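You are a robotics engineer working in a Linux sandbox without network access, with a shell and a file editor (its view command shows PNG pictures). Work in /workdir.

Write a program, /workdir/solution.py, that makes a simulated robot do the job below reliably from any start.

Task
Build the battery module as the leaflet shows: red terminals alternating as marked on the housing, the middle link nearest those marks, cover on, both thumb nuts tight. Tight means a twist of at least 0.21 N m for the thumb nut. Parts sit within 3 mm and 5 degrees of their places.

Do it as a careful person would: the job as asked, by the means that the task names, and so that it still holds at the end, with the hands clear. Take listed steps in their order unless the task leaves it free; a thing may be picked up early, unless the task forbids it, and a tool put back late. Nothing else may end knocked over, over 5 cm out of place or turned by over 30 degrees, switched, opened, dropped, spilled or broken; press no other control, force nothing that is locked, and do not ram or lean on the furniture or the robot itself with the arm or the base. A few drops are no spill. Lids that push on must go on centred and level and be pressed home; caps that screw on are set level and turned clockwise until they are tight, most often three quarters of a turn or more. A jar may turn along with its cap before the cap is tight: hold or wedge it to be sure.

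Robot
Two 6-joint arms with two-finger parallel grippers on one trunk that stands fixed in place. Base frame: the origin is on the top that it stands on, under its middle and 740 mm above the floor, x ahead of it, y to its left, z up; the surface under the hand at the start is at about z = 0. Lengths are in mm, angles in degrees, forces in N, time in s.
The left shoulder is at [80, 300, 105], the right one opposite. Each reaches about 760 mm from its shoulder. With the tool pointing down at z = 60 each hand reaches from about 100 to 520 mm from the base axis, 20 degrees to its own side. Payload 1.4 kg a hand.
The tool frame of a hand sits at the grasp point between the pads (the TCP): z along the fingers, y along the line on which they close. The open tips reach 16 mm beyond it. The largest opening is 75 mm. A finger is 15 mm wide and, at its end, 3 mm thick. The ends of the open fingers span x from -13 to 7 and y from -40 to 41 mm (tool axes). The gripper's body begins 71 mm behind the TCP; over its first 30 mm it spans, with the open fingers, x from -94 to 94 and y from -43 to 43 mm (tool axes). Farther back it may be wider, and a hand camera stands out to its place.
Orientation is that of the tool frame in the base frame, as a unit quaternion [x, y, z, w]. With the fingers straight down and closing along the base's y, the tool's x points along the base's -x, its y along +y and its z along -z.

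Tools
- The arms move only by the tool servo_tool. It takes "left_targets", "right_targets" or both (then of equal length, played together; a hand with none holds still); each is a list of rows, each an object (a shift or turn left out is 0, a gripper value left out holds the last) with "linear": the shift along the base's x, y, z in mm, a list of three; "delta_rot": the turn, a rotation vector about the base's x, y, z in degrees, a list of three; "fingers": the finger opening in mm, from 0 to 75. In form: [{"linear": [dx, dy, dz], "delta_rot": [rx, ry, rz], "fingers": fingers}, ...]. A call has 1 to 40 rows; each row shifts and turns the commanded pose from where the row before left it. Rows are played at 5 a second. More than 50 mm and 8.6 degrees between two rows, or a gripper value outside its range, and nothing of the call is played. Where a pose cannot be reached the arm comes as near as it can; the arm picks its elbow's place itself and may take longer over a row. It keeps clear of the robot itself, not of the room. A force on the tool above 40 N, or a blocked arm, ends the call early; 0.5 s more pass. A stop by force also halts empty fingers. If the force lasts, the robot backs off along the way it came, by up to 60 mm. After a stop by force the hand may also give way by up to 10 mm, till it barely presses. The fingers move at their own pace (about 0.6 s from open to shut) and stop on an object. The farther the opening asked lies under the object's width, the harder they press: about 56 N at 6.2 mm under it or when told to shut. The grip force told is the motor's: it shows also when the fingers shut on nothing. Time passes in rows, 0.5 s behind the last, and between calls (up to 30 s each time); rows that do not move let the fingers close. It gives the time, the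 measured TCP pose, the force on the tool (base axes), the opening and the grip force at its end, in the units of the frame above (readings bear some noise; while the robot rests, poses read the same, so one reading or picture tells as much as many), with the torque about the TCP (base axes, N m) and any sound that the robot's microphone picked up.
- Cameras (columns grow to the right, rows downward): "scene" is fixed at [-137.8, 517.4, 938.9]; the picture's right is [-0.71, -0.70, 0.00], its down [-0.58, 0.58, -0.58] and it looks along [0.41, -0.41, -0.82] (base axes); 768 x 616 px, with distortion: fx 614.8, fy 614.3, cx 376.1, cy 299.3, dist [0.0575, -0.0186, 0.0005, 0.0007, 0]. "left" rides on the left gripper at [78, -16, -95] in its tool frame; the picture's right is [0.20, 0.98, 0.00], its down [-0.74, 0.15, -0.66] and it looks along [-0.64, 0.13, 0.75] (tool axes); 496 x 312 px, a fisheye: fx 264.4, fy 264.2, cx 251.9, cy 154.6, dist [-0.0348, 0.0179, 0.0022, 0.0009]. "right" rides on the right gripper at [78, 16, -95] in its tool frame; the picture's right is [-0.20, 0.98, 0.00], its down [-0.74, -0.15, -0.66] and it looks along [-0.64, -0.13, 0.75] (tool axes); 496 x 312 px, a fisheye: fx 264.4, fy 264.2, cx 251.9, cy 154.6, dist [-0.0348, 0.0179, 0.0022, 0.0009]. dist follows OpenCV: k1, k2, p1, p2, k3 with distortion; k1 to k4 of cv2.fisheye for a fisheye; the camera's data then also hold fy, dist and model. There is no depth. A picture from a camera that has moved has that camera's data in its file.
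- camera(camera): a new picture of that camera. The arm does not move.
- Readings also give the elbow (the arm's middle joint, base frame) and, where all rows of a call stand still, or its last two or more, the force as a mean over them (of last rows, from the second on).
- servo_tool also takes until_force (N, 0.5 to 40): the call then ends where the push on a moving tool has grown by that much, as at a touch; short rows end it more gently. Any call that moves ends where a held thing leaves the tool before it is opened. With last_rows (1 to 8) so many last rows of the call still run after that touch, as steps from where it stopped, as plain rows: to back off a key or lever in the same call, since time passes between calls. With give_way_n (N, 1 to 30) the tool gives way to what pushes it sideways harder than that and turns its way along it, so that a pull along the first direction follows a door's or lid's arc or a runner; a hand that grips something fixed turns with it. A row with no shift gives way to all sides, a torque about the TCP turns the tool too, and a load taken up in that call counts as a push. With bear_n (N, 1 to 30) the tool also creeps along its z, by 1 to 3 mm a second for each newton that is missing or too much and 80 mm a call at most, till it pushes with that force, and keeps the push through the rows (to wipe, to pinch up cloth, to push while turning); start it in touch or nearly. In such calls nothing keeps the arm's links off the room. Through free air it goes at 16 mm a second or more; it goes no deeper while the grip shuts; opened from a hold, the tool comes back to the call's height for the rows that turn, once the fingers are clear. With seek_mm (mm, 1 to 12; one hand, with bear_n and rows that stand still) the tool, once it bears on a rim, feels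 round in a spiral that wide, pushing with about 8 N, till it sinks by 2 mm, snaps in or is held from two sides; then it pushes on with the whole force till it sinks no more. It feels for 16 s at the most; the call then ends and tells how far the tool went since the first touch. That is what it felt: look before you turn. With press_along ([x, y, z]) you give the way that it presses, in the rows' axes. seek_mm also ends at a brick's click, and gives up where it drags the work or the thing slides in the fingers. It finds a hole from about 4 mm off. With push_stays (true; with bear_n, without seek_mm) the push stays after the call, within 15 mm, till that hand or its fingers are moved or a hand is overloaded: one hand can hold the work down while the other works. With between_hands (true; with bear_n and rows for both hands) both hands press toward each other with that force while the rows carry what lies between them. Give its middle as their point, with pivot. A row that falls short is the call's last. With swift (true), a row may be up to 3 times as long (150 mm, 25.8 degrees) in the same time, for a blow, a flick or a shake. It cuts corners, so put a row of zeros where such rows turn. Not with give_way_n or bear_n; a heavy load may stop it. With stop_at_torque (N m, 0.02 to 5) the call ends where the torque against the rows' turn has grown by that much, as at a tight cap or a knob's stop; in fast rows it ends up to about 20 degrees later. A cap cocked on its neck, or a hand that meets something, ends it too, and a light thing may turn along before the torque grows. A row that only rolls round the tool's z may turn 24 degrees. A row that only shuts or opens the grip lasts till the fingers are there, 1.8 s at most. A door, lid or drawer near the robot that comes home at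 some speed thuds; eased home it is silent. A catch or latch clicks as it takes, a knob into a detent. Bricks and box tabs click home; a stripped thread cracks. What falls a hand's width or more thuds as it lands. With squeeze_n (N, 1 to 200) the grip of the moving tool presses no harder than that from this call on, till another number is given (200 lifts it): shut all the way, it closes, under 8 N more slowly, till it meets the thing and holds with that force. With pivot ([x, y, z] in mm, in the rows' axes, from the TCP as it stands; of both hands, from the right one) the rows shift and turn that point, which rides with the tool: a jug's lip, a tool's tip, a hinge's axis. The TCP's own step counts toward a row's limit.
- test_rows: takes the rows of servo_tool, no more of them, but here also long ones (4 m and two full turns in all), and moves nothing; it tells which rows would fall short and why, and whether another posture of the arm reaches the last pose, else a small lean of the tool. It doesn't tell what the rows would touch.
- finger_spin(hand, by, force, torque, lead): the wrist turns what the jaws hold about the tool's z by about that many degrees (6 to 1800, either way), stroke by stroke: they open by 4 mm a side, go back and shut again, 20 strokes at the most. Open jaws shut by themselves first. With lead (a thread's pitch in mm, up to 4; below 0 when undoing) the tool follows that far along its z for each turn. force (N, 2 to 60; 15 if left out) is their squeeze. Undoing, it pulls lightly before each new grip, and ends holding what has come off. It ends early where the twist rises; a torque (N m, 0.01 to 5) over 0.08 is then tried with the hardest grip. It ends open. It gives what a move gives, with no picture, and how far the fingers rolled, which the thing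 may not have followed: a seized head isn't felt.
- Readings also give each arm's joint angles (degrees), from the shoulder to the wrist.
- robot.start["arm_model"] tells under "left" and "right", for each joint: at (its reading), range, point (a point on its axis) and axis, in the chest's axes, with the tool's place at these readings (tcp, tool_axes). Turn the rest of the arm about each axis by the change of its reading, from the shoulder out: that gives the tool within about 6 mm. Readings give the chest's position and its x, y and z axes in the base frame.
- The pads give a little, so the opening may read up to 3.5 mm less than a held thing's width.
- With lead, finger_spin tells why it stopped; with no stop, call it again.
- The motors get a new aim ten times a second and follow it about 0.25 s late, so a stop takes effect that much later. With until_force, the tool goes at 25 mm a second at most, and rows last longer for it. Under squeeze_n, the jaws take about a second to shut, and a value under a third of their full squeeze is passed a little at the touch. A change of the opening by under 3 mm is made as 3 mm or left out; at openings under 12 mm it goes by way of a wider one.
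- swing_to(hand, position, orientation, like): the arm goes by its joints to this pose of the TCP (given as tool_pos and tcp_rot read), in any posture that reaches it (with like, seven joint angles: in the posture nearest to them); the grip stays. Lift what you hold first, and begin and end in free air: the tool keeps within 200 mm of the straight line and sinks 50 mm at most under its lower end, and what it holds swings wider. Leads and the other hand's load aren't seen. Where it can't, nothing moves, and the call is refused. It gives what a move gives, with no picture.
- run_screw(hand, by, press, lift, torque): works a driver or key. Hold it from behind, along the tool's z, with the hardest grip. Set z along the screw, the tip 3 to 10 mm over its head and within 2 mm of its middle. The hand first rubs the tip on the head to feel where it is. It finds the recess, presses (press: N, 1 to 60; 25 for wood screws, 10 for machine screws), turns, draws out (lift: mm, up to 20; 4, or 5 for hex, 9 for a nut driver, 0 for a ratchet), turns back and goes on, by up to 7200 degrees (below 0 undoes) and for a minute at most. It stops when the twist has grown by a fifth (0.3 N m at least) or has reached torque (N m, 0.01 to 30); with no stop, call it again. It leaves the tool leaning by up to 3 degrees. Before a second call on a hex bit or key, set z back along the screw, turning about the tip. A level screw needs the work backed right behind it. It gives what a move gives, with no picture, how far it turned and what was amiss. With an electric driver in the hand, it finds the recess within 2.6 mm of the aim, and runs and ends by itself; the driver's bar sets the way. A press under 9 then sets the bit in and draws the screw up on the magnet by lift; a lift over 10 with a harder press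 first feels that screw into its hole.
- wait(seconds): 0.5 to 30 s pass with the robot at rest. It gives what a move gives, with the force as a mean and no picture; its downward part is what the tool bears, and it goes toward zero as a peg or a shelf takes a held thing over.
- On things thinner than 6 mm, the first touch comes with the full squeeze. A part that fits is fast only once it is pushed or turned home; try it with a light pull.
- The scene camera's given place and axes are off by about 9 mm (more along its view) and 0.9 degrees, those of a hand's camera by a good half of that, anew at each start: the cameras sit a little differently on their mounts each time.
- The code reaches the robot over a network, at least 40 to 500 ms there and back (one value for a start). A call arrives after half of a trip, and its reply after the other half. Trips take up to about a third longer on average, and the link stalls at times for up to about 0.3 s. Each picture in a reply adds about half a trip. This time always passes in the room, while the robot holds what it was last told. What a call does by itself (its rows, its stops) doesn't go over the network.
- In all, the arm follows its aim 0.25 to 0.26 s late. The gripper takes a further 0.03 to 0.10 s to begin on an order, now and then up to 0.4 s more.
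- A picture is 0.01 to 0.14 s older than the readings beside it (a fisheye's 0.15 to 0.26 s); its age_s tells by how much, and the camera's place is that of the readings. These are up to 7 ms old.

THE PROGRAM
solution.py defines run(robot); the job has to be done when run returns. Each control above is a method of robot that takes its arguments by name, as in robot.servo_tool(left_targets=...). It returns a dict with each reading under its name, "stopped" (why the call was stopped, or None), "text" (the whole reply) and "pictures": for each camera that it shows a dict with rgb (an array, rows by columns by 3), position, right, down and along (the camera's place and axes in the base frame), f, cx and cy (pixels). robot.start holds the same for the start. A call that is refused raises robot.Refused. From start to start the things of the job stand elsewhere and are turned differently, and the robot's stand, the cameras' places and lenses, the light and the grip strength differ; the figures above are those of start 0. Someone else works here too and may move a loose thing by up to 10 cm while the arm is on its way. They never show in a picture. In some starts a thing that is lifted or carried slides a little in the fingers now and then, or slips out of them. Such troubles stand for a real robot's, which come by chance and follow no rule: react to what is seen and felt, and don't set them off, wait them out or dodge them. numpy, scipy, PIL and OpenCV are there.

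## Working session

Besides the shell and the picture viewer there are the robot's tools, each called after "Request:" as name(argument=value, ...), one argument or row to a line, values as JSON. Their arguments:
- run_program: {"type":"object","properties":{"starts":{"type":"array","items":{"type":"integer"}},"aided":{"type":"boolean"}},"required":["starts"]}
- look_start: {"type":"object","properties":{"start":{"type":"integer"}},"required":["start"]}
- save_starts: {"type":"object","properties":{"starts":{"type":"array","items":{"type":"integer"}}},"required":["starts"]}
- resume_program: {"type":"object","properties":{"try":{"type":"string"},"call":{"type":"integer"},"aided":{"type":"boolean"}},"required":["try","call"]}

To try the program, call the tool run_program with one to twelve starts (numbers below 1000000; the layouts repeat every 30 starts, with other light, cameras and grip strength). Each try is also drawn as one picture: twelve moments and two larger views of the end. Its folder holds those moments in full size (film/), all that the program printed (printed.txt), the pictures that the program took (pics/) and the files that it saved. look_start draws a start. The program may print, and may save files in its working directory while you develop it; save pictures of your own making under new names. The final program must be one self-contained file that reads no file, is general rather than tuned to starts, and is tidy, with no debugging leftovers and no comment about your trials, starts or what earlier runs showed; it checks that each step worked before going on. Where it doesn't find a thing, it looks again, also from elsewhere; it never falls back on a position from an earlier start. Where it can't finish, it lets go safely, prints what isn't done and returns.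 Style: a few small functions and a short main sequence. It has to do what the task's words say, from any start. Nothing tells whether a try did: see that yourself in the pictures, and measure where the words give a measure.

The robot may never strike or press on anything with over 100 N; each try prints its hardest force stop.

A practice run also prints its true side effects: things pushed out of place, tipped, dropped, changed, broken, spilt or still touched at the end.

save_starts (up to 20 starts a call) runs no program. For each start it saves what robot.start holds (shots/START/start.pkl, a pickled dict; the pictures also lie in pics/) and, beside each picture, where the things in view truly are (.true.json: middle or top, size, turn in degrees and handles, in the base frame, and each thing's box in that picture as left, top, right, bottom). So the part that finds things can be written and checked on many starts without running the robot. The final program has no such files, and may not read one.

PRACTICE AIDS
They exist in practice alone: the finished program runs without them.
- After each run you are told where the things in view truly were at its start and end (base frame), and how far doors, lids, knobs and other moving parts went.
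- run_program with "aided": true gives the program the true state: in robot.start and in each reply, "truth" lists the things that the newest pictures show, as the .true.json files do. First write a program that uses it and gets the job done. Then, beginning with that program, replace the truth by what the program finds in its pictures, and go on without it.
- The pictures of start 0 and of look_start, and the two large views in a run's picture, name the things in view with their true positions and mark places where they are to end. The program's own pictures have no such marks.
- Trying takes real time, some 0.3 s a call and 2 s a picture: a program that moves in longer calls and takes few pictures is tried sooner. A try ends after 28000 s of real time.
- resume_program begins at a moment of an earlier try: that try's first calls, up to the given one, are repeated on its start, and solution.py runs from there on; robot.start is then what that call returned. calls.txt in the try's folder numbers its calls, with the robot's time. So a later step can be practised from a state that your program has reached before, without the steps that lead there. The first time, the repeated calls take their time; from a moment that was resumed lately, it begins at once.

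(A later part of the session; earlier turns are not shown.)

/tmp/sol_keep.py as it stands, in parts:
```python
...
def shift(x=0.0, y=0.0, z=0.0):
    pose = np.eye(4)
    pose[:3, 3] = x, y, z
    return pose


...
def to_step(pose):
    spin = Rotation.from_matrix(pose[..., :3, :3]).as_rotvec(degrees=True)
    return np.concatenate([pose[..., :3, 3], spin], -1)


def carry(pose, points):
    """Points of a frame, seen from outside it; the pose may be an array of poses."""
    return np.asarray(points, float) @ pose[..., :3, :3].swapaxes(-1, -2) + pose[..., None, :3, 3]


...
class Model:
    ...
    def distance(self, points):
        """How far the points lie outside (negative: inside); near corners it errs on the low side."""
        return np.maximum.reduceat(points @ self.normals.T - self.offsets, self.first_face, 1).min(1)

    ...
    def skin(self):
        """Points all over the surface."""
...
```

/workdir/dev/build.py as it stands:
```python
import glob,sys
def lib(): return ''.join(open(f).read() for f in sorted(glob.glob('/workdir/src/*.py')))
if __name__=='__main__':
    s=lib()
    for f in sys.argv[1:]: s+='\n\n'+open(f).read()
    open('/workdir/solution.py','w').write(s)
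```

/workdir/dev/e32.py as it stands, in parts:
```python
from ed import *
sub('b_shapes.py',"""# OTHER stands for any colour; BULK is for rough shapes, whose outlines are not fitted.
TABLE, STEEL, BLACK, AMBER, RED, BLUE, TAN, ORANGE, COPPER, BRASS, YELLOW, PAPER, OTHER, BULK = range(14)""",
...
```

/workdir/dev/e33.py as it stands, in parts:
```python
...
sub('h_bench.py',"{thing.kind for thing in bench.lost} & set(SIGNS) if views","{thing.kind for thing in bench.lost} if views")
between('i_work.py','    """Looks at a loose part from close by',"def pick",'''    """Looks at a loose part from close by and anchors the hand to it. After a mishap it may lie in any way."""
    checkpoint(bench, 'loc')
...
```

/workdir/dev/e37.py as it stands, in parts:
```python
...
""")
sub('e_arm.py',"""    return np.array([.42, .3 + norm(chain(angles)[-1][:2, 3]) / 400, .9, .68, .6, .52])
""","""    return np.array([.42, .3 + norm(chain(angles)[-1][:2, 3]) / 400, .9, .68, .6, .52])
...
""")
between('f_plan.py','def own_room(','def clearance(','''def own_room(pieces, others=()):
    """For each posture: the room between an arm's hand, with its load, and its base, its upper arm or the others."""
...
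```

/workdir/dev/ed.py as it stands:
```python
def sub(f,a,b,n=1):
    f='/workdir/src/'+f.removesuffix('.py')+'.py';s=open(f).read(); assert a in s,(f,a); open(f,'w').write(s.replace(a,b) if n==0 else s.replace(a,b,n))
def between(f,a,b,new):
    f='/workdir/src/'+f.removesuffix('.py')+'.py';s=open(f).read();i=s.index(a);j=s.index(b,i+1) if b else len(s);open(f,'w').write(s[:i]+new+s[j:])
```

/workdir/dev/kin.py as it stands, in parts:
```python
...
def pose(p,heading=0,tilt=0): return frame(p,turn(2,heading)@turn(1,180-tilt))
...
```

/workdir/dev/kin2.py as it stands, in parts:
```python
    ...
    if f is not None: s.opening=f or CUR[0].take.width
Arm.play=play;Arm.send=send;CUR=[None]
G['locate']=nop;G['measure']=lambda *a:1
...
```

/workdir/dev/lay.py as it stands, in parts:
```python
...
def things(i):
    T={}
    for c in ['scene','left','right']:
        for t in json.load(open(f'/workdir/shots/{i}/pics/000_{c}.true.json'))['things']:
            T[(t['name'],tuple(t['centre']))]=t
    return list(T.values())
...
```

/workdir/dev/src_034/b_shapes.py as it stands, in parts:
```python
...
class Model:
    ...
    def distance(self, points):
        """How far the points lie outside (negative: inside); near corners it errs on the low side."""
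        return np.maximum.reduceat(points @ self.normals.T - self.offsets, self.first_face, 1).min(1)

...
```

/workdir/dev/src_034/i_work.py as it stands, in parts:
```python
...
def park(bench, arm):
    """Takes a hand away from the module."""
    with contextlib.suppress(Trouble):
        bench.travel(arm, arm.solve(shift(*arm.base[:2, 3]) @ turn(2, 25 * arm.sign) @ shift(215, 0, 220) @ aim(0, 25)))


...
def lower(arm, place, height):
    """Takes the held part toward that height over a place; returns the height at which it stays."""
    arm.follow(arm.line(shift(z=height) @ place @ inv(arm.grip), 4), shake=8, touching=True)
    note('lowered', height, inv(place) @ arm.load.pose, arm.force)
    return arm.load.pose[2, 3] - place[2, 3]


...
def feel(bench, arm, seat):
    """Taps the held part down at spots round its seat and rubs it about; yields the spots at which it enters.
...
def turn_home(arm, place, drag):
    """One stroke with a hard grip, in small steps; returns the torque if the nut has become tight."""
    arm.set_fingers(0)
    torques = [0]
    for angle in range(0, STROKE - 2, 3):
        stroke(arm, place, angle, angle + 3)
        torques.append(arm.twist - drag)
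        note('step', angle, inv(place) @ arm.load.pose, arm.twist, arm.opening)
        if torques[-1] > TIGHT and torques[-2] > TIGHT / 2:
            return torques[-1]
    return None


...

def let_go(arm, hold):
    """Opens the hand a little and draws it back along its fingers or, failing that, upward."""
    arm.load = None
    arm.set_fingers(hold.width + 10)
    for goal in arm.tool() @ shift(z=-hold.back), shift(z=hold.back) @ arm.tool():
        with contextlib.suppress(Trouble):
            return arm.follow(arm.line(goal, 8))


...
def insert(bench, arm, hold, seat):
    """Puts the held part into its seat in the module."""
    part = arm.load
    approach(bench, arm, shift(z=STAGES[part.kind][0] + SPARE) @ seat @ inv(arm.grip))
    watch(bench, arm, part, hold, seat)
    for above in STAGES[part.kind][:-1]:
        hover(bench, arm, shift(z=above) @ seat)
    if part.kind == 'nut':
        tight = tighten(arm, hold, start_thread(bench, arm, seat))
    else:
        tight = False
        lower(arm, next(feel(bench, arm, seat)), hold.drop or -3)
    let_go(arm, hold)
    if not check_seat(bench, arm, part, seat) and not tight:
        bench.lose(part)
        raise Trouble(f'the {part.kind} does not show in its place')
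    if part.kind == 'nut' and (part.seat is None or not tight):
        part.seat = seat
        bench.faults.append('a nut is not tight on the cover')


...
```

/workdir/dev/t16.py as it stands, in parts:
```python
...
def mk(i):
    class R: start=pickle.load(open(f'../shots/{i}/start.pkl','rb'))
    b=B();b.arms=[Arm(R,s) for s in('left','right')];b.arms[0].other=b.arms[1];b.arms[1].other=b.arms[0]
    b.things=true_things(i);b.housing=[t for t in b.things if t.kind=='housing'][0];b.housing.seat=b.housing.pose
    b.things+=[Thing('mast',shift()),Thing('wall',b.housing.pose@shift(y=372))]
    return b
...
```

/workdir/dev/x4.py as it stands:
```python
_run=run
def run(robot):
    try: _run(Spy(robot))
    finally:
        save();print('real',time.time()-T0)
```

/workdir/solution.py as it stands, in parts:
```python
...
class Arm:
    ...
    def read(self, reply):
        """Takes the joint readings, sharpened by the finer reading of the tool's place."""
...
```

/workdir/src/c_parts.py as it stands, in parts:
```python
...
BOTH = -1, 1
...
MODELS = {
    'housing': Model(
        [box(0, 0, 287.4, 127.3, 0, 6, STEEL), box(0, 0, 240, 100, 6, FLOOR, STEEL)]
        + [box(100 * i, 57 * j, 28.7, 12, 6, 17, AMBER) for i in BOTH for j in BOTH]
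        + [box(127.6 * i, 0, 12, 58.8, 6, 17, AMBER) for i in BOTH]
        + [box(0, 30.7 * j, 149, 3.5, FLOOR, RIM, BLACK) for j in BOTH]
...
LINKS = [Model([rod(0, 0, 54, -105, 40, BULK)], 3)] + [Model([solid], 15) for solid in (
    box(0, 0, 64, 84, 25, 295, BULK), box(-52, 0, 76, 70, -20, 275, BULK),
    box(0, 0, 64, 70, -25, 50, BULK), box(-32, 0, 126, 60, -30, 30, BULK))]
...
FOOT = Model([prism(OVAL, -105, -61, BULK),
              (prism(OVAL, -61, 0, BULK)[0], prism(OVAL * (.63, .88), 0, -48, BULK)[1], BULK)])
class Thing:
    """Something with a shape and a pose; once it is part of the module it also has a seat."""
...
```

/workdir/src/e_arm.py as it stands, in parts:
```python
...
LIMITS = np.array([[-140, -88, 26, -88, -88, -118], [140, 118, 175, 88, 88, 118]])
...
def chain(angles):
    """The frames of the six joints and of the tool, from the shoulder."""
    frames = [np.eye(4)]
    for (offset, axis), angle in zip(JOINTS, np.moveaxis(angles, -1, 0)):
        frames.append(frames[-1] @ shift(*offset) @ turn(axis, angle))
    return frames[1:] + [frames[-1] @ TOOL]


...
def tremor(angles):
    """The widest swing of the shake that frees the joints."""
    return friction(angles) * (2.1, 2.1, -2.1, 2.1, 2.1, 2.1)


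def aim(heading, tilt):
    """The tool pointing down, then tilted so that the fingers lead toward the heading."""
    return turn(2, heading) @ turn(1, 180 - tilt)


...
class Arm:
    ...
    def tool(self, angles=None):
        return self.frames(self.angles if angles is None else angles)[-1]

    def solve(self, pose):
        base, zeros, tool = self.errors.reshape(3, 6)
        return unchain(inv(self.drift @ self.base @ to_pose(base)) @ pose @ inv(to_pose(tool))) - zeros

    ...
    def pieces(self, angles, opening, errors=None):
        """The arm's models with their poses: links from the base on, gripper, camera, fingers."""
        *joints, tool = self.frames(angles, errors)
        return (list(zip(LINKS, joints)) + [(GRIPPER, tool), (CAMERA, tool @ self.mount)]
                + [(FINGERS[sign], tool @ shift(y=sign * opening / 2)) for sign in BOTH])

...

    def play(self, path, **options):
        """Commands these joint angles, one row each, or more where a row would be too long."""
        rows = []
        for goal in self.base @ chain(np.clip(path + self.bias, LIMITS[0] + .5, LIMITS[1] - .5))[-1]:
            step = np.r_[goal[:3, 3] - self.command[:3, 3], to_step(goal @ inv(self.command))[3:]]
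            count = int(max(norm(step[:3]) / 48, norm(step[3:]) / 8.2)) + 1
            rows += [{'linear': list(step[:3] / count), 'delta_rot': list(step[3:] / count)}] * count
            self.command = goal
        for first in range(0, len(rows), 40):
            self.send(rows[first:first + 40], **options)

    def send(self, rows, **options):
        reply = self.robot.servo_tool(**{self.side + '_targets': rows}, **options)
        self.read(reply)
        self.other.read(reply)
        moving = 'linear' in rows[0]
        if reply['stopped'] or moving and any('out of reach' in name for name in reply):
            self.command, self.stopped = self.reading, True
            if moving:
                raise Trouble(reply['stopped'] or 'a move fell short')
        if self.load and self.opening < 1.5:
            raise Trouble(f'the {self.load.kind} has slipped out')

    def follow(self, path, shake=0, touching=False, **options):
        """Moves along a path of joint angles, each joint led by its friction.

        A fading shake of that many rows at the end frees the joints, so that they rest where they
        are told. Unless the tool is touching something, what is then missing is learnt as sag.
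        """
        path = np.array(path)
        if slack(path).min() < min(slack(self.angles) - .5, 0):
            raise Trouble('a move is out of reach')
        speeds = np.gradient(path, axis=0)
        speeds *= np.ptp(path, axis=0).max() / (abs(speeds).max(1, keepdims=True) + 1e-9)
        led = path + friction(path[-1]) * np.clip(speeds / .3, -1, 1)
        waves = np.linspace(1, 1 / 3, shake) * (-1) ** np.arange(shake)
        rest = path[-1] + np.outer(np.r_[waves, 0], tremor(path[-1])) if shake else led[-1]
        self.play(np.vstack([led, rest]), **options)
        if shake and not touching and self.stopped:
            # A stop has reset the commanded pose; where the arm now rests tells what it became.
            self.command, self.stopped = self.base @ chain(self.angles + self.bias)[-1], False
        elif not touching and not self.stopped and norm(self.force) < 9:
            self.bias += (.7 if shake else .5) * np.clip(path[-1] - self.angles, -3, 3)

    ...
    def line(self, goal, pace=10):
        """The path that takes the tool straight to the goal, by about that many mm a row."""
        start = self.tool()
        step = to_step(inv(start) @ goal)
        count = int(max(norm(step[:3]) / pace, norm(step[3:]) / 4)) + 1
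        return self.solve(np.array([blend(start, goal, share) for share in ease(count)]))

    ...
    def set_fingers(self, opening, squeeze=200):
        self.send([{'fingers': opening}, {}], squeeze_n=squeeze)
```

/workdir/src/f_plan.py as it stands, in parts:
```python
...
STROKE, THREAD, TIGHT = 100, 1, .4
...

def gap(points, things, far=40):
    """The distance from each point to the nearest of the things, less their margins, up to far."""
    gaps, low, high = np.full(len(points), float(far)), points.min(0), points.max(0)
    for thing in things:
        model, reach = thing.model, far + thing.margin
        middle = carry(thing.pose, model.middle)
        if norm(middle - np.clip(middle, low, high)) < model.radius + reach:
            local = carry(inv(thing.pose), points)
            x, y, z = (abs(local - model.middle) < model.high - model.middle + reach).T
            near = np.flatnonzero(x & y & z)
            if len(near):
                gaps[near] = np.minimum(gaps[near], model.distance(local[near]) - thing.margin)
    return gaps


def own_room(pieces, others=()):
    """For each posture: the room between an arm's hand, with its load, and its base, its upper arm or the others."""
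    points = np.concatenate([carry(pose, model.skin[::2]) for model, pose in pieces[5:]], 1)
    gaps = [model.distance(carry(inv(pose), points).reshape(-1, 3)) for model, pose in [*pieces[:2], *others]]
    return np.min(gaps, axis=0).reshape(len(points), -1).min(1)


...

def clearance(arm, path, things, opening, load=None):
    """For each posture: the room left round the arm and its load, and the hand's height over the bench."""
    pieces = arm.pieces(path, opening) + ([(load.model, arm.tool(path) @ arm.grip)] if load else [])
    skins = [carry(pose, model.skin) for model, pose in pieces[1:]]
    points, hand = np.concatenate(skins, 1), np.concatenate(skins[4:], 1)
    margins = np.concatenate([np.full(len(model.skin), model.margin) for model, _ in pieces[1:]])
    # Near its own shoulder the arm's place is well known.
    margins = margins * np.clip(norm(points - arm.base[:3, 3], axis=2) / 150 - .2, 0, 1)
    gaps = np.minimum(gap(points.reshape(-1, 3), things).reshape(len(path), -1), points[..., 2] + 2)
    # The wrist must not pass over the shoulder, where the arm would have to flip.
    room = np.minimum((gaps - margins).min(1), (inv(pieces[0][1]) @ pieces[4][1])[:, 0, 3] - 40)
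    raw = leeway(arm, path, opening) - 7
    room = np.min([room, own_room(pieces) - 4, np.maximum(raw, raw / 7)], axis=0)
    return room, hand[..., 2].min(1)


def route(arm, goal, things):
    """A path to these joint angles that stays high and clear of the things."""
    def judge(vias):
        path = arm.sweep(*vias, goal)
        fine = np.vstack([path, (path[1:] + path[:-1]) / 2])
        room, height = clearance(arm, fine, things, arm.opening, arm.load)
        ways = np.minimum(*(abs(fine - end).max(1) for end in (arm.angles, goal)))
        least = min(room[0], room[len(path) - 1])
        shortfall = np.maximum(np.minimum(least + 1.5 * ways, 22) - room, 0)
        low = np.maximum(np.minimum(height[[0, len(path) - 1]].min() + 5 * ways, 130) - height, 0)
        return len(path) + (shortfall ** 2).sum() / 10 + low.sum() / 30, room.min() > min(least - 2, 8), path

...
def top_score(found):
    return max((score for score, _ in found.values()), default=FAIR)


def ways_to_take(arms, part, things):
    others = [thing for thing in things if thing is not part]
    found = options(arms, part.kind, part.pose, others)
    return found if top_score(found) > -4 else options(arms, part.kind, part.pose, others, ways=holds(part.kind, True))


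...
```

```bash
cd /workdir/dev; export OMP_NUM_THREADS=1 OPENBLAS_NUM_THREADS=1; cat > e38.py <<'E'
from ed import *
between('f_plan.py','def own_room(','def clearance(','''def own_room(pieces, things=()):
    """For each posture: the room between an arm's hand, with its load, and its base, its upper arm or the things."""
    points = np.concatenate([carry(pose, model.skin[::2]) for model, pose in pieces[5:]], 1)
    gaps = [model.distance(carry(inv(pose), points).reshape(-1, 3)) for model, pose in pieces[:2]]
    return np.min([*gaps, gap(points.reshape(-1, 3), things)], axis=0).reshape(len(points), -1).min(1)


def leeway(arm, path, opening):
    """For each posture: how far the raw commands, shake included, are from where the robot halts a hand."""
    body = (FOOT, arm.base), (FOOT, arm.other.base), (LINKS[0], arm.other.base), (MODELS['mast'], shift())
    commands = np.vstack([path + arm.bias + sign * tremor(path[-1]) for sign in BOTH])
    rooms = own_room(arm.pieces(commands, opening, np.zeros(18)),
                     [Thing('body', arm.drift @ pose, model) for model, pose in body])
    return rooms.reshape(2, -1).min(0) - 6


''')
sub('f_plan.py','np.maximum(raw, raw / 7)','np.maximum(raw, raw / 10)')
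sub('f_plan.py','room.min() > min(least - 2, 8), path','room.min() > min(least - .5 - abs(least) / 4, 8), path')
between('e_arm.py','    def play(','    def send(','''    def rows(self, path):
        """The rows for these joint angles, one each or more where it would be too long, and their last pose."""
        rows, goals = [], self.base @ chain(np.clip(path + self.bias, LIMITS[0] + .5, LIMITS[1] - .5))[-1]
        for last, goal in itertools.pairwise([self.command, *goals]):
            step = np.r_[goal[:3, 3] - last[:3, 3], to_step(goal @ inv(last))[3:]]
            count = int(max(norm(step[:3]) / 48, norm(step[3:]) / 8.2)) + 1
            rows += [{'linear': list(step[:3] / count), 'delta_rot': list(step[3:] / count)}] * count
        return rows, goals[-1]

    def would_halt(self, path):
        """Whether the robot says that it would halt the hand on this path; it is asked only near its body."""
        return self.tool()[0, 3] < 240 and any(
            'fall short' in name for name in self.robot.test_rows(**{self.side + '_targets': self.rows(path)[0][:40]}))

    def play(self, path, **options):
        rows, self.command = self.rows(path)
        for first in range(0, len(rows), 40):
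            self.send(rows[first:first + 40], **options)

''')
between('e_arm.py',"        waves = np.linspace(1, 1 / 3, shake)","        if shake and not touching and self.stopped",'''        plan = np.vstack([led, led[-1]])
        for size in (1, .75, .55, .3) if shake else ():
            waves = np.r_[np.linspace(size, 1 / 3, shake) * (-1) ** np.arange(shake), 0]
            plan = np.vstack([led, path[-1] + np.outer(waves, tremor(path[-1]))])
            if not self.would_halt(plan):
                break
        self.play(plan, **options)
''')
sub('e_arm.py',"""        A fading shake of that many rows at the end frees the joints, so that they rest where they
        are told. Unless the tool is touching something, what is then missing is learnt as sag.
""","""        A fading shake of that many rows at the end, as wide as the robot allows, frees the joints, so that
        they rest where they are told. Unless the tool is touching something, what is then missing is learnt as sag.
""")
sub('i_work.py',"if torques[-1] > TIGHT and torques[-2] > TIGHT / 2:","if torques[-1] > TIGHT and sum(torques[-2:]) > 1.5 * TIGHT:")
sub('i_work.py',"""        lower(arm, next(feel(bench, arm, seat)), hold.drop or -3)
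    let_go(arm, hold)
""","""        lower(arm, next(feel(bench, arm, seat)), hold.drop or -3)
    if part.kind == 'link':
        ease_off(arm, hold)
    let_go(arm, hold)
""")
sub('i_work.py','''def let_go(arm, hold):''','''def ease_off(arm, hold):
    """Barely opens the hand and raises it over the terminals, between which its fingers would wedge."""
    arm.load = None
    arm.set_fingers(hold.width + 4.5)
    arm.follow(arm.line(shift(z=6) @ arm.tool(), 3), touching=True)


def let_go(arm, hold):''')
E
python3 e38.py; python3 - <<'E'
import pickle,glob,numpy as np,re
# how deep are the fingers on the link at insertion
for d in sorted(glob.glob('/workdir/runs/034*')):
    mv=None;last=None
    for l in open(d+'/notes.txt'):
        if ' MOVE ' in l:
            if mv and last: print(d[-2:],mv,last)
            mv=' '.join(l.split()[4:7]) if 'MOVE link' in l else None;last=None
        if ' miss ' in l: last=l.strip().split('] ')[-1]
E
```

```text
36 link left (15,90,18) [0.5 -0.1 -0.8 0 -0.4 0 ]
36 link left (15,90,22) [0.3 -0.2 -0.3 0 -0.8 -0.1]
36 link left (14,0,30) [-1 -0.1 1.1 0 -0.2 0 ]
37 link left (15,90,18) [0.4 -0.1 0 -0.1 -0.5 0 ]
37 link left (15,90,26) [0.6 0 0.4 0.1 -0.7 0 ]
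37 link left (15,90,14) [1.7 0.1 2.7 0 -0.3 0 ]
38 link left (15,90,22) [0.3 0 0.7 0.1 -0.5 0 ]
38 link left (15,90,26) [0.7 0 1.6 0 -0.2 0 ]
38 link left (15,90,18) [-0.6 -0.1 -0.5 -0.1 -0.8 0 ]
39 link left (15,90,18) [1.2 0 -1.9 0 -0.7 -0.1]
39 link left (15,90,14) [1.7 0.1 0.5 0 -0.5 0 ]
39 link left (15,90,46) [2.6 -0.2 0.4 0 -0.9 0 ]
51 link left (15,90,18) [-0.4 0 -0.3 0 -0.3 0 ]
51 link left (15,90,26) [0.2 0.1 -0.3 0 -0.6 0 ]
51 link left (14,0,46) [1.9 0 -2.1 0.1 -0.2 0 ]
54 link right (15,90,26) [0 0.1 -0.5 0 -0.8 0.1]
54 link right (15,90,22) [-0.3 -0.1 -0.5 0 -0.7 0 ]
54 link right (15,90,22) [0.2 0 -1.3 0 -0.7 0 ]
55 link right (14,0,26) [0.2 0.2 -1.7 0 0.1 0.1]
55 link left (14,0,26) [-0.1 0.3 -0.7 0 0.5 0 ]
55 link right (14,0,30) [0.5 0 -0.5 0 -1.3 0.1]
56 link right (14,0,22) [0.5 0 -0.3 0.1 0.5 0 ]
56 link right (14,0,26) [0.8 0 0.3 0 0 0.1]
56 link left (15,90,26) [0.5 0 -0.7 0 -1.2 0 ]
57 link right (14,0,26) [2.1 0.4 -2.5 0 0.2 0.1]
57 link right (14,0,30) [1.2 0.4 -2.3 0 -0.7 0 ]
57 link right (14,0,30) [0.6 0.1 0.5 0.1 -0.7 0 ]
58 link left (14,0,26) [0 -0.2 -1.7 0 -0.7 0 ]
58 link left (15,90,18) [-0.8 0 0.8 0 -0.1 0.1]
58 link right (14,0,30) [-0.1 0.3 -1.7 0 -1 0 ]
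62 link right (14,0,22) [0.9 0.4 0.1 0.1 0.4 0.1]
62 link right (15,90,18) [-0.7 0.1 -1.1 0 -0.3 0 ]
62 link right (14,0,-14) [-1.1 -0.4 -0.3 -0.1 0.3 0.1]
62 link right (14,0,30) [0.7 0.3 -0.2 0 0.4 0 ]
```

```bash
cd /workdir/dev; export OMP_NUM_THREADS=1 OPENBLAS_NUM_THREADS=1; cat > e39.py <<'E'
from ed import *
sub('i_work.py',"""    arm.follow(arm.line(shift(z=6) @ arm.tool(), 3), touching=True)
""","""    with contextlib.suppress(Trouble):
        arm.follow(arm.line(shift(z=7) @ arm.tool(), 3), touching=True)
""")
E
python3 e39.py; sed -i 's/^Arm.play=play;/Arm.would_halt=lambda *a:False;Arm.play=play;/' kin2.py; (timeout 570 python3 kin2.py 24 54 21 > /tmp/k1.txt 2>&1 &  timeout 570 python3 kin2.py 9 2 29 > /tmp/k2.txt 2>&1; wait); cat /tmp/k1.txt /tmp/k2.txt
```

```text
24 seR seR seR ceR ceR ceR >ceL ceR liR liR liR >coR coR nuR nuL rows 2847 310s
54 seR seR seR ceR ceR ceR >ceL ceR liR liR liR coR nuR >nuR nuR rows 2759 203s
9 seL seL seL ceL ceL >ceL ceL >ceR ceL liL liL liL coL nuL nuL rows 3149 178s
2 seR seR seR ceR ceR ceL ceR liR liR >liR liR coR nuR nuL rows 2736 190s
```

```bash
cd /workdir/dev; export OMP_NUM_THREADS=1 OPENBLAS_NUM_THREADS=1; (timeout 500 python3 -m cProfile -o /tmp/prof kin2.py 29 > /tmp/k1.txt 2>&1 &  timeout 500 python3 kin2.py 21 51 > /tmp/k2.txt 2>&1; wait); cat /tmp/k1.txt /tmp/k2.txt; python3 -c "
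import pstats;pstats.Stats('/tmp/prof').sort_stats('cumtime').print_stats(32)" | cut -c1-140 | tail -36
```

```text
29 seL seL seL ceL ceL >ceL >ceL ceL >ceL ceL liL >liR liL >liR liR coL nuL nuL rows 3412 421s
21 seL seR seR ceL ceL ceL ceL liL liL >liL liL coR nuL nuL rows 2745 263s

   ncalls  tottime  percall  cumtime  percall filename:lineno(function)
    383/1    0.049    0.000  421.854  421.854 {built-in method builtins.exec}
        1    0.000    0.000  421.854  421.854 kin2.py:1(<module>)
    57390    7.674    0.000  377.324    0.007 <string>:796(clearance)
        5    0.001    0.000  320.625   64.125 <string>:1825(assemble)
      405    1.632    0.004  280.832    0.693 <string>:892(options)
   174049   75.920    0.000  242.808    0.001 <string>:765(gap)
       94    0.002    0.000  242.562    2.580 <string>:916(ways_to_take)
       18    0.002    0.000  183.991   10.222 <string>:1020(next_move)
       18    0.000    0.000  136.573    7.587 kin2.py:18(carry)
       18    0.001    0.000  136.572    7.587 <string>:1786(carry_out)
    57390    2.344    0.000  120.809    0.002 <string>:787(leeway)
   114780    2.711    0.000  110.773    0.001 <string>:780(own_room)
        5    0.000    0.000   99.111   19.822 <string>:1816(make_way)
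       21    0.001    0.000   99.110    4.720 <string>:1010(rescue)
       36    0.009    0.000   89.052    2.474 <string>:1734(watch)
       36    0.183    0.005   88.953    2.471 <string>:1257(face)
       67    0.003    0.000   71.535    1.068 <string>:1251(travel)
       67    0.041    0.001   71.466    1.067 <string>:812(route)
     1290    0.121    0.000   71.340    0.055 <string>:814(judge)
  4143869   67.620    0.000   70.099    0.000 <string>:65(carry)
   587158   21.519    0.000   63.067    0.000 <string>:135(distance)
  2009636   62.391    0.000   62.391    0.000 {method 'reduce' of 'numpy.ufunc' objects}
116843/114699    0.029    0.000   55.430    0.000 {built-in method builtins.min}
     1139    0.005    0.000   55.404    0.049 <string>:829(<genexpr>)
   287752    8.745    0.000   47.377    0.000 <string>:531(chain)
       36    0.000    0.000   47.074    1.308 <string>:1437(approach)
   169135    1.866    0.000   43.209    0.000 <string>:626(pieces)
   172629    4.076    0.000   41.485    0.000 <string>:608(frames)
       13    0.001    0.000   41.094    3.161 <string>:1698(insert)
   609810   34.153    0.000   34.153    0.000 {method 'reduceat' of 'numpy.ufunc' objects}
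  1548064    0.910    0.000   33.174    0.000 {method 'min' of 'numpy.ndarray' objects}
```

```bash
cd /workdir/dev; export OMP_NUM_THREADS=1 OPENBLAS_NUM_THREADS=1; cat > e40.py <<'E'
from ed import *
between('f_plan.py','def gap(','def own_room(','''def gap(points, things, far=40):
    """The distance from each point to the nearest of the things, less their margins, up to far."""
    gaps, columns = np.full(len(points), float(far)), np.ascontiguousarray(points.T)
    low, high = columns.min(1), columns.max(1)
    for thing in things:
        model, reach = thing.model, far + thing.margin
        axes, middle = thing.pose[:3, :3], carry(thing.pose, model.middle)[0]
        if norm(middle - middle.clip(low, high)) < model.radius + reach:
            local = axes.T @ (columns - middle[:, None])
            near = np.flatnonzero((abs(local) < (model.high - model.middle + reach)[:, None]).all(0))
            if len(near):
                gaps[near] = np.minimum(gaps[near], model.distance(local.T[near] + model.middle) - thing.margin)
    return gaps


''')
sub('b_shapes.py',"return np.maximum.reduceat(points @ self.normals.T - self.offsets, self.first_face, 1).min(1)",
"""heights = self.normals @ points.T - self.offsets[:, None]
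        return np.min([solid.max(0) for solid in np.split(heights, self.first_face[1:])], axis=0)""")
E
cat > t75.py <<'E'
from t16 import *
b=mk(29);t0=time.time();r=[]
for t in b.things:
    if t.kind in ('link','cell'): r.append(top_score(ways_to_take(b.arms,t,b.things)))
print(np.round(r,3),time.time()-t0)
a=b.arms[0];t0=time.time();p=route(a,a.solve(shift(200,-100,120)@aim(-60,30)),b.things+a.other.body());print(len(p),time.time()-t0)
E
python3 t75.py; cp ../src/f_plan.py ../src/b_shapes.py /tmp/; python3 e40.py; python3 t75.py; grep -n "distance(" ../src/*.py | cut -c1-150
```

```text
[-1.48 -5.1  -1.04 -2.28 -6.84 -1.52 -5.58] 17.58554244041443
27 1.109267234802246
[-1.48 -5.1  -1.04 -2.28 -6.84 -1.52 -5.58] 8.870304822921753
27 0.3394324779510498
../src/b_shapes.py:47:    def distance(self, points):
../src/f_plan.py:42:                gaps[near] = np.minimum(gaps[near], model.distance(local.T[near] + model.middle) - thing.margin)
../src/f_plan.py:49:    gaps = [model.distance(carry(inv(pose), points).reshape(-1, 3)) for model, pose in pieces[:2]]
```

```bash
cd /workdir/src; cat d_view.py g_find.py
```

```text
# ---------------------------------------------------------------- pictures

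# Middle and half width of the hue, then the ranges of saturation and of value.
COLOURS = {
    TABLE: (143, 35, .13, .5, .15, 2), STEEL: (0, 999, -1, .18, .25, 2), BLACK: (0, 999, -1, .5, -1, .32),
    AMBER: (37, 8, .6, 2, .3, 2), RED: (0, 11, .4, 2, .2, 2), BLUE: (214, 20, .45, 2, .1, 2),
    TAN: (42, 14, .2, .53, .12, 2), ORANGE: (18, 10, .45, 2, .16, 2), COPPER: (26, 18, .24, 2, .15, 2),
    BRASS: (60, 30, .35, .75, .1, 2), YELLOW: (49, 10, .46, 2, .35, 2), PAPER: (0, 999, -1, .22, .55, 9)}
TABLE_GREEN = np.array([.375, .49, .42])


def balance(rgb, gain):
    """The gain that gives the mat its true green, or the given gain if too little of the mat shows."""
    pixels = cv2.blur(rgb, (3, 3))[::4, ::4].reshape(-1, 3).astype(np.float32)
    red, green, blue = pixels.T
    mat = pixels[(green > 1.18 * red) & (green > 1.02 * blue) & (green > 30)]
    return TABLE_GREEN / np.median(mat, 0) if len(mat) > 400 else gain


def colour_maps(image):
    """For each colour, how well each pixel has it."""
    def ramp(x):
        return np.clip(x + .5, 0, 1)

    hue, sat, val = cv2.split(cv2.cvtColor(cv2.GaussianBlur(image, (0, 0), .8), cv2.COLOR_RGB2HSV))
    maps = np.full((OTHER + 1,) + hue.shape, .5, np.float32)
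    for colour, (middle, spread, sat_low, sat_high, val_low, val_high) in COLOURS.items():
        maps[colour] = (ramp((spread - abs((hue - middle + 180) % 360 - 180)) / 8)
                        * ramp((sat - sat_low) / .12) * ramp((sat_high - sat) / .12)
                        * ramp((val - val_low) / .1) * ramp((val_high - val) / .1))
    maps[HOLE] = ramp((.8 - val / (cv2.GaussianBlur(val, (0, 0), 5) + .01)) / .2)
    return maps


def sample(image, pixels):
    pixels = pixels.astype(np.float32)
    return cv2.remap(image, pixels[..., 0], pixels[..., 1], cv2.INTER_LINEAR, borderMode=cv2.BORDER_REPLICATE)


class View:
    """A picture with its lens, the camera's pose and what of the robot stood in front of it."""

    def __init__(self, picture, arm=None):
        self.arm, self.postures, self.blockers = arm, {}, []
        self.gain = balance(picture['rgb'], arm.lens.gain if arm else 1 / 255)
        self.image = (picture['rgb'] * self.gain).astype(np.float32)
        self.maps = colour_maps(self.image)
        self.size = np.array(self.image.shape[1::-1])
        self.fisheye = picture['model'] == 'fisheye'
        self.dist = np.array(picture['dist'], float)
        self.focal = np.array([picture['f'], picture['fy']])
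        self.centre = np.array([picture['cx'], picture['cy']])
        axes = np.column_stack([picture['right'], picture['down'], picture['along']])
        self.pose = frame(picture['position'], Rotation.from_matrix(axes).as_matrix())

    def project(self, points):
        """The pixels of points in the camera's frame."""
        x, y, z = np.moveaxis(points, -1, 0)
        k = self.dist
        if self.fisheye:
            radius = np.hypot(x, y) + 1e-9
            angle = np.arctan2(radius, z)
            scale = angle * np.polyval([*k[3::-1], 1], angle ** 2) / radius
            return np.stack([x * scale, y * scale], -1) * self.focal + self.centre
        x, y = x / np.maximum(z, 1e-3), y / np.maximum(z, 1e-3)
        square = np.minimum(x * x + y * y, 3)
        scale = np.polyval([k[4], k[1], k[0], 1], square) + 2 * k[2] * y + 2 * k[3] * x
        return np.stack([x * scale + k[3] * square, y * scale + k[2] * square], -1) * self.focal + self.centre

    def rays(self, pixels):
        """Unit rays through the pixels, in the camera's frame."""
        flat = (np.reshape(pixels, (-1, 1, 2)) - self.centre) / self.focal
        undistort = cv2.fisheye.undistortPoints if self.fisheye else cv2.undistortPoints
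        flat = undistort(flat, np.eye(3), self.dist)[:, 0]
        return unit(np.c_[flat, np.ones(len(flat))])

    def covers(self, points):
        pixels = self.project(points)
        return ((pixels > 3) & (pixels < self.size - 4)).all(-1) & (points[..., 2] > 15)

    def cast(self, rays, things):
        """Depth and colour of what the rays meet first among the things and the robot."""
        depths, colours = np.full(len(rays), np.inf), np.full(len(rays), TABLE)
        for model, pose in self.blockers + [(thing.model, inv(self.pose) @ thing.pose) for thing in things]:
            near = np.flatnonzero(norm(np.cross(rays, carry(pose, model.middle)), axis=1) < model.radius)
            if len(near):
                depth, colour = model.cast(pose, rays[near])
                colours[near] = np.where(depth < depths[near], colour, colours[near])
                depths[near] = np.minimum(depth, depths[near])
        return depths, colours

    def depths(self, things):
        """The depth of the nearest thing round every sixth pixel."""
        grid = np.stack(np.meshgrid(*(np.arange(0, side + 6, 6.) for side in self.size)), -1)
        depths = self.cast(self.rays(grid), things)[0].reshape(grid.shape[:2])
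        return cv2.erode(np.minimum(depths, 1e4).astype(np.float32), np.ones((3, 3)))

    def sees(self, points, things):
        """The pixels of points in the room, and whether the view of each is free."""
        points = carry(inv(self.pose), points)
        pixels = self.project(points)
        return pixels, self.covers(points) & (sample(self.depths(things), pixels / 6) > norm(points, axis=-1) - 10)


class Outline:
    """Points along the visible colour borders of a thing, with their pixels and outward normals."""

    def __init__(self, view, thing, scene, spacing=4):
        self.view, pose = view, inv(view.pose) @ thing.pose
        starts, ends, left, right = thing.model.edges.transpose(1, 0, 2)
        sight = starts - inv(pose)[:3, 3]
        rims = np.flatnonzero(((left * sight).sum(1) < 0) != ((right * sight).sum(1) < 0))
        lengths = norm(view.project(carry(pose, starts[rims])) - view.project(carry(pose, ends[rims])), axis=1)
        counts = np.clip(np.round(lengths / spacing), lengths > 1.2, 60).astype(int)
        edge = np.repeat(rims, counts)
        share = np.concatenate([(np.arange(count) + .5) / count for count in counts] + [[]])
        local = starts[edge] + (ends - starts)[edge] * share[:, None]
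        points, colours = carry(pose, local), thing.model.edge_colours[edge]
        along = unit((ends - starts)[edge]) @ pose[:3, :3].T
        outward = np.cross(points, along)
        outward = unit(outward * (outward * ((left + right)[edge] @ pose[:3, :3].T)).sum(1, keepdims=True))
        rays = unit(unit(points) + np.multiply.outer([0, 1.6, -1.6], outward) / view.focal[0])
        depths, met = (found.reshape(3, -1) for found in view.cast(rays.reshape(-1, 3), scene))
        depths = depths - norm(points, axis=1)
        keep = view.covers(points) & (depths[0] > -.7) & (depths[1] > -12) & (colours != BULK)
        keep &= (met[1] != colours) & (met[2] == colours) & ((met[1] != BULK) | (depths[1] > 20))
        self.edge, self.share = edge[keep], share[keep]
        self.worth = 1.5 / (1 + np.bincount(self.edge)[self.edge] / 4)
        self.local, self.points, self.colours = local[keep], points[keep], colours[keep]
        self.pixels = view.project(self.points)
        self.tangents = unit(view.project(self.points + .05 * along[keep]) - self.pixels)
        normals = self.tangents[:, ::-1] * (-1, 1)
        away = view.project(self.points + .05 * outward[keep]) - self.pixels
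        self.normals = normals * np.sign((normals * away).sum(1, keepdims=True))

    def gaps(self, reach):
        """How far outward the picture's edge lies from each point (pixels), and how sure that is."""
        steps = np.arange(-reach - 3, reach + 3.1, .5)
        lines = self.pixels[:, None] + steps[:, None] * self.normals[:, None]
        profile = sum(sample(self.view.image, lines + k * self.tangents[:, None]) for k in (-1, 0, 1)) / 3
        slope = norm(profile[:, 2:] - profile[:, :-2], axis=2)
        before, here, after = slope[:, 4:-6], slope[:, 5:-5], slope[:, 6:-4]
        own = np.zeros(lines.shape[:2])
        for colour in set(self.colours):
            own[self.colours == colour] = sample(self.view.maps[colour], lines[self.colours == colour])
        match, steps = own[:, 2:-10] * (1 - own[:, 10:-2]), steps[6:-6]
        score = ((here >= before) & (here >= after)) * np.minimum(here / .05, 1) ** 2 * here ** .5
        score *= (match + .03) * np.exp(-.5 * (steps / reach) ** 2)
        best = np.arange(len(score)), score.argmax(1)
        gaps = steps[best[1]] + .25 * (before - after)[best] / np.minimum((before + after - 2 * here)[best], -1e-6)
        weights = np.minimum(here[best] / .06, 1) * np.minimum(2 * match[best] + .1, 1) * (score[best] > 0)
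        return gaps * (weights > 0), weights

    def contrast(self, pose):
        """For an array of poses of the thing: how many points have its colour inside and not outside."""
        pixels, total = self.view.project(carry(inv(self.view.pose) @ pose, self.local)), np.zeros(len(pose))
        for colour, step in itertools.product(set(self.colours), (-3.5, -1.5, 1.5, 3.5)):
            spots = (pixels + step * self.normals)[:, self.colours == colour]
            total -= np.sign(step) * sample(self.view.maps[colour], spots).sum(1) * (.15 if colour == STEEL else .5)
        return total

    def slopes(self, thing):
        """How far the points move outward (pixels) for small steps of the camera and of the thing."""
        moved = self.view.project(self.points + .01 * np.eye(3)[:, None]) - self.pixels
        push = (moved * self.normals).sum(2).T / .01
        own = push @ (inv(self.view.pose) @ thing.pose)[:3, :3]
        return (-np.c_[push, np.radians(np.cross(self.points, push))],
                np.c_[own, np.radians(np.cross(self.local, own))])


def fit(views, things, scene, doubts, reaches=(8, 6, 4, 3, 2)):
    """Moves cameras and things, as far as their doubts allow, till outlines and edges agree.

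    Returns for each pair of view and thing how many outline points agree and how many there are.
    """
    items = list(views) + list(things)
    starts = [item.pose for item in items]
    stiffness = np.concatenate([np.maximum(doubts.get(item, np.zeros(6)), 1e-3) ** -2. for item in items])
    for reach in reaches:
        rows, spans = [np.zeros((0, 6 * len(items) + 3))], {}
        for view, thing in itertools.product(views, things):
            outline = Outline(view, thing, scene)
            first = sum(map(len, rows))
            spans[view, thing] = slice(first, first + len(outline.points))
            if len(outline.points):
                slopes = np.zeros((len(outline.points), len(items), 6))
                slopes[:, items.index(view)], slopes[:, items.index(thing)] = outline.slopes(thing)
                rows.append(np.column_stack([slopes.reshape(len(slopes), -1), *outline.gaps(reach), outline.worth]))
        rows = np.vstack(rows)
        slopes, (gaps, weights, worth) = rows[:, :-3], rows[:, -3:].T
        moved = np.concatenate([to_step(inv(start) @ item.pose) for start, item in zip(starts, items)])
        misses = gaps
        for scale in reach / np.array([1, 1.5, 2, 2.5, 2.5]):
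            pull = slopes.T * (2 * worth * weights / (1 + (misses / scale) ** 2) ** 2)
            steps = np.linalg.solve(pull @ slopes + np.diag(stiffness), pull @ gaps - stiffness * moved)
            misses = gaps - slopes @ steps
        for item, step in zip(items, steps.reshape(-1, 6)):
            item.pose = item.pose @ to_pose(step)
    good = weights * (abs(misses) < 1)
    return {pair: (good[span].sum(), len(good[span])) for pair, span in spans.items()}


def scan(views, thing, scene, reach, turns, count=13, plane=None):
    """Shifts and turns the thing, on the bench or in this frame's plane, to where its colours show best."""
    plane = shift(*thing.pose[:3, 3]) if plane is None else plane
    steps = (np.unique(np.linspace(-end, end, count)) for end in np.broadcast_to(reach, 2))
    shifts = np.array([plane @ shift(x, y) @ inv(plane) for x, y in itertools.product(*steps)])
    start, best = thing.pose, (-np.inf, None)
    for angle in turns:
        thing.pose = plane @ turn(2, angle) @ inv(plane) @ start
        poses = shifts @ thing.pose
        scores = sum(Outline(view, thing, scene + [thing], 5).contrast(poses) for view in views)
        best = max(best, (scores.max(), poses[scores.argmax()]), key=lambda pair: pair[0])
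    thing.pose = best[1]


def best_guess(items, guess, settings):
    """Lets a guess move the items once for each setting and keeps the best outcome; returns its worth."""
    def arrange(poses):
        for item, pose in zip(items, poses):
            item.pose = pose

    starts, found = [item.pose for item in items], []
    for setting in settings:
        arrange(starts)
        found.append((guess(setting), [item.pose for item in items]))
    worth, poses = max(found, key=lambda pair: pair[0])
    arrange(poses)
    return worth


def swivel(view, thing, scene, reach=6):
    """Turns a camera whose aim is only roughly known till the thing's colours show best."""
    steps = np.linspace(-reach, reach, 25)
    sight = unit((inv(view.pose) @ thing.pose)[:3, 3])
    across = unit(np.cross(sight, (0, 1, 0)))
    spins = np.array(list(itertools.product(steps, steps, steps[2::5]))) @ [across, np.cross(sight, across), sight]
    cameras = np.tile(view.pose, (len(spins), 1, 1))
    cameras[:, :3, :3] = view.pose[:3, :3] @ Rotation.from_rotvec(spins, degrees=True).as_matrix()
    scores = Outline(view, thing, scene, 7).contrast(view.pose @ inv(cameras) @ thing.pose)
    view.pose = cameras[scores.argmax()]


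# ---------------------------------------------------------------- finding things

GRID = np.stack(np.meshgrid(np.arange(-150, 850, 6.), np.arange(-800, 800, 6.)), -1)
# Doubts are standard deviations of a step in the thing's own frame.
ROUGH_CAMERA = np.array([12, 12, 12, 3, 3, 3])
CAMERA_DOUBT = np.array([2, 2, 2, .4, .4, .4])
# The colour and height by which things are spotted, and the step between the turns to try.
SIGNS = {'holder': (TAN, 70, 10), 'separator': (TAN, 70, 10), 'cell': (BLUE, 45, 15),
         'cover': (YELLOW, 5, 5), 'link': (ORANGE, 11, 15), 'nut': (BRASS, 12, 15)}
MARKS = {'housing': [(100 * i, 57 * j, 0) for i in BOTH for j in BOTH] + [(128 * i, 0, 0) for i in BOTH],
         'cover': [(82 * i, 0, 0) for i in BOTH]}


def grid_at(height):
    return np.dstack([GRID, np.full(GRID.shape[:2], height)])


def vote(views, colour, height, scene):
    """For each spot of the grid: the share of views with that colour there, and how many see it."""
    total = count = 0
    for view in views:
        pixels, free = view.sees(grid_at(height), scene)
        total, count = total + free * sample(view.maps[colour], pixels), count + free
    return total / (count + .5), count


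def peaks(votes, blur, marks):
    """The spots, best first, round which the blurred votes show these marks at some turn."""
    votes, match = np.log(cv2.GaussianBlur(votes, (0, 0), blur / 6) + .02), -np.inf
    for offsets in np.round(carry(turn(2, np.arange(0, 180, 4)), marks) / 6).astype(int):
        match = np.maximum(match, np.mean([np.roll(votes, -offset[:2], (1, 0)) for offset in offsets], axis=0))
    tops = (match == cv2.dilate(match, np.ones((7, 7)))) & (match > np.log(.045))
    return GRID[tops][np.argsort(-match[tops])]


def best_views(views, thing, scene, count=3):
    """Copies of the views that show most of the thing's outline."""
    sizes = [len(Outline(view, thing, scene + [thing]).points) for view in views]
    return [copy.copy(views[k]) for k in np.argsort(sizes)[::-1][:count] if sizes[k] > 8]


def agreement(results, item):
    """The share of outline points that agree, over the pairs of a fit with this view or thing."""
    good, count = np.sum([result for pair, result in results.items() if item in pair], axis=0)
    return good / (count + 8)


def terminals_show(views, pose):
    """How clearly the views show steel rather than bench where a cell at this pose has its terminals."""
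    total = 0
    for view in views:
        points = carry(inv(view.pose) @ pose, [(0, ROW * j, TERMINAL - 3) for j in BOTH])
        bare = view.covers(points) & (view.cast(unit(points), [Thing('cell', pose)])[1] == STEEL)
        total += (bare * sample(view.maps[STEEL] - view.maps[TABLE], view.project(points[None]))).sum()
    return total


def pinpoint(views, thing, scene, reach, twist, afresh=False):
    """Fits a standing thing, and views that may each be a little off; returns its agreement.

    A box can look much the same at other turns, and a cell the other way round; a fresh fit tries those too.
    """
    def guess(angle):
        scan(views, thing, scene, reach, [0] if angle is None else angle + np.array([-5, 0, 5]), reach + 1)
        doubt = np.array([reach, reach, 0, 0, 0, 0 if thing.round else twist if angle is None else 8])
        results = fit(views, [thing], scene + [thing], {thing: doubt, **dict.fromkeys(views, CAMERA_DOUBT)})
        note('guess', angle, agreement(results, thing), yaw(thing.pose))
        return agreement(results, thing) - (0 if angle is None else .05)

    turns = [*range(-45, 46, 15)] + [180] * (thing.kind == 'cell' or not upright(thing.rest))
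    worth = best_guess([*views, thing], guess, [None, *turns] if afresh and not thing.round else [None])
    if thing.kind == 'cell' and not upright(thing.rest):
        thing.pose = max(thing.pose @ turn(2, (0, 180)), key=lambda pose: terminals_show(views, pose @ thing.rest))
    return worth


def match(views, body, scene):
    """Fits a body that is only roughly placed and may have any turn; returns its agreement."""
    reach, count = (48, 17) if body.kind == 'holder' else (18, 11)
    scan(views, body, scene, reach, [0] if body.round else range(0, 360, SIGNS[body.kind][2]), count)
    quality = pinpoint(views, body, scene, 8, 12)
    return pinpoint(views, body, scene, 8, 12, afresh=True) if .25 < quality < .6 else quality


def candidates(shape, views, scene, count, area):
    """Copies of a body where the views show it within an area of the grid, with their agreements.

    A fallen body is the less likely one, and it has to show in more than one view.
    """
    colour, height, _ = SIGNS[shape.kind]
    height, fallen, found = min(height, .7 * shape.model.high[2]), not upright(shape.rest), {}
    votes = vote(views, colour, height, scene)[0] * area
    for place in peaks(votes, 16 if shape.kind == 'holder' else 5, MARKS.get(shape.kind, [(0, 0, 0)]))[:2 * count + 4]:
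        body, known = Thing(shape.kind, shift(*place), shape.model, rest=shape.rest), scene + list(found)
        chosen = best_views(views, body, known)
        if len(chosen) > fallen and gap(shift(*place, height)[None, :3, 3], known)[0] > 8:
            quality = match(chosen, body, known) - .06 * fallen
            note('spot', body.kind, body.pose, quality, len(chosen), body.rest[2, :3])
            if quality > .37:
                found[body] = quality
    return found


def spot(shapes, views, scene, count, area):
    """Up to that many new bodies of these shapes that the views show within an area of the grid."""
    found, chosen = {}, []
    for shape in shapes:
        found.update(candidates(shape, views, scene, count, area))
    for body in sorted(found, key=found.get, reverse=True):
        if gap(carry(body.pose, body.model.middle), scene + chosen)[0] > 4:
            chosen.append(body)
    return chosen[:count]


def spot_housing(views):
    """The housing, known by its amber clamps, or None."""
    for place in peaks(vote(views, AMBER, 14, [])[0], 12, MARKS['housing'])[:3]:
        for view in best_views(views, Thing('housing', shift(*place) @ turn(2, -90)), [], 4):
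            housing = Thing('housing', shift(*place))
            scan([view], housing, [], 50, range(-180, 1, 10), 13)
            scan([view], housing, [], 12, range(-6, 7, 3), 7)
            results = fit([view], [housing], [housing], {view: ROUGH_CAMERA}, (12, 10, 8, 6, 4, 3, 2))
            note('housing', housing.pose, agreement(results, view))
            if agreement(results, view) > .5:
                return housing
    return None


def spot_wall(views, housing):
    """The wall behind the bench: it stands where the green mat ends."""
    green, count = vote(views, TABLE, 0, [housing])
    behind = carry(inv(housing.pose), grid_at(0))[..., 1]
    mat = cv2.erode(((green > .5) & (count > 1)).astype(np.uint8), np.ones((3, 3))) > 0
    return Thing('wall', housing.pose @ shift(y=np.percentile(behind[mat], 99.8) + 6))


def spot_leaflet(views, housing):
    leaflet = Thing('leaflet', housing.pose @ shift(y=240))
    chosen = best_views(views, leaflet, [housing], 5)
    scan(chosen, leaflet, [housing], 130, range(-12, 13, 3), 33)
    quality = pinpoint(chosen, leaflet, [housing], 8, 12)
    note('leaflet', leaflet.pose, quality)
    return leaflet if quality > .3 else None


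def spot_mount(views, arm):
    """Where the camera sits on the hand, from the outline of the fingers, or None."""
    steps = []
    for view in (copy.copy(view) for view in views if view.arm is arm):
        fingers = [Thing('finger', shift(y=sign * view.postures[arm][1] / 2), FINGERS[sign]) for sign in BOTH]
        view.pose, view.blockers = arm.mount, []
        results = fit([view], fingers, fingers, {view: np.array([5, 5, 5, .4, .4, .4])}, (24, 24, 16, 12, 8, 6, 4, 3, 2))
        steps.append((agreement(results, view), to_step(inv(arm.mount) @ view.pose)))
    best = max(quality for quality, _ in steps)
    good = [step for quality, step in steps if quality > best - .1]
    return arm.mount @ to_pose(np.median(good, axis=0)) if best > .5 else None
```

```bash
cd /workdir/dev; python3 build.py spy.py x4.py; python3 -c "import ast;ast.parse(open('/workdir/solution.py').read())"; rm -rf src_038; cp -r ../src src_038; df -h /workdir | tail -1
```

```text
/dev/vda        252G   19G   63G  23% /
```

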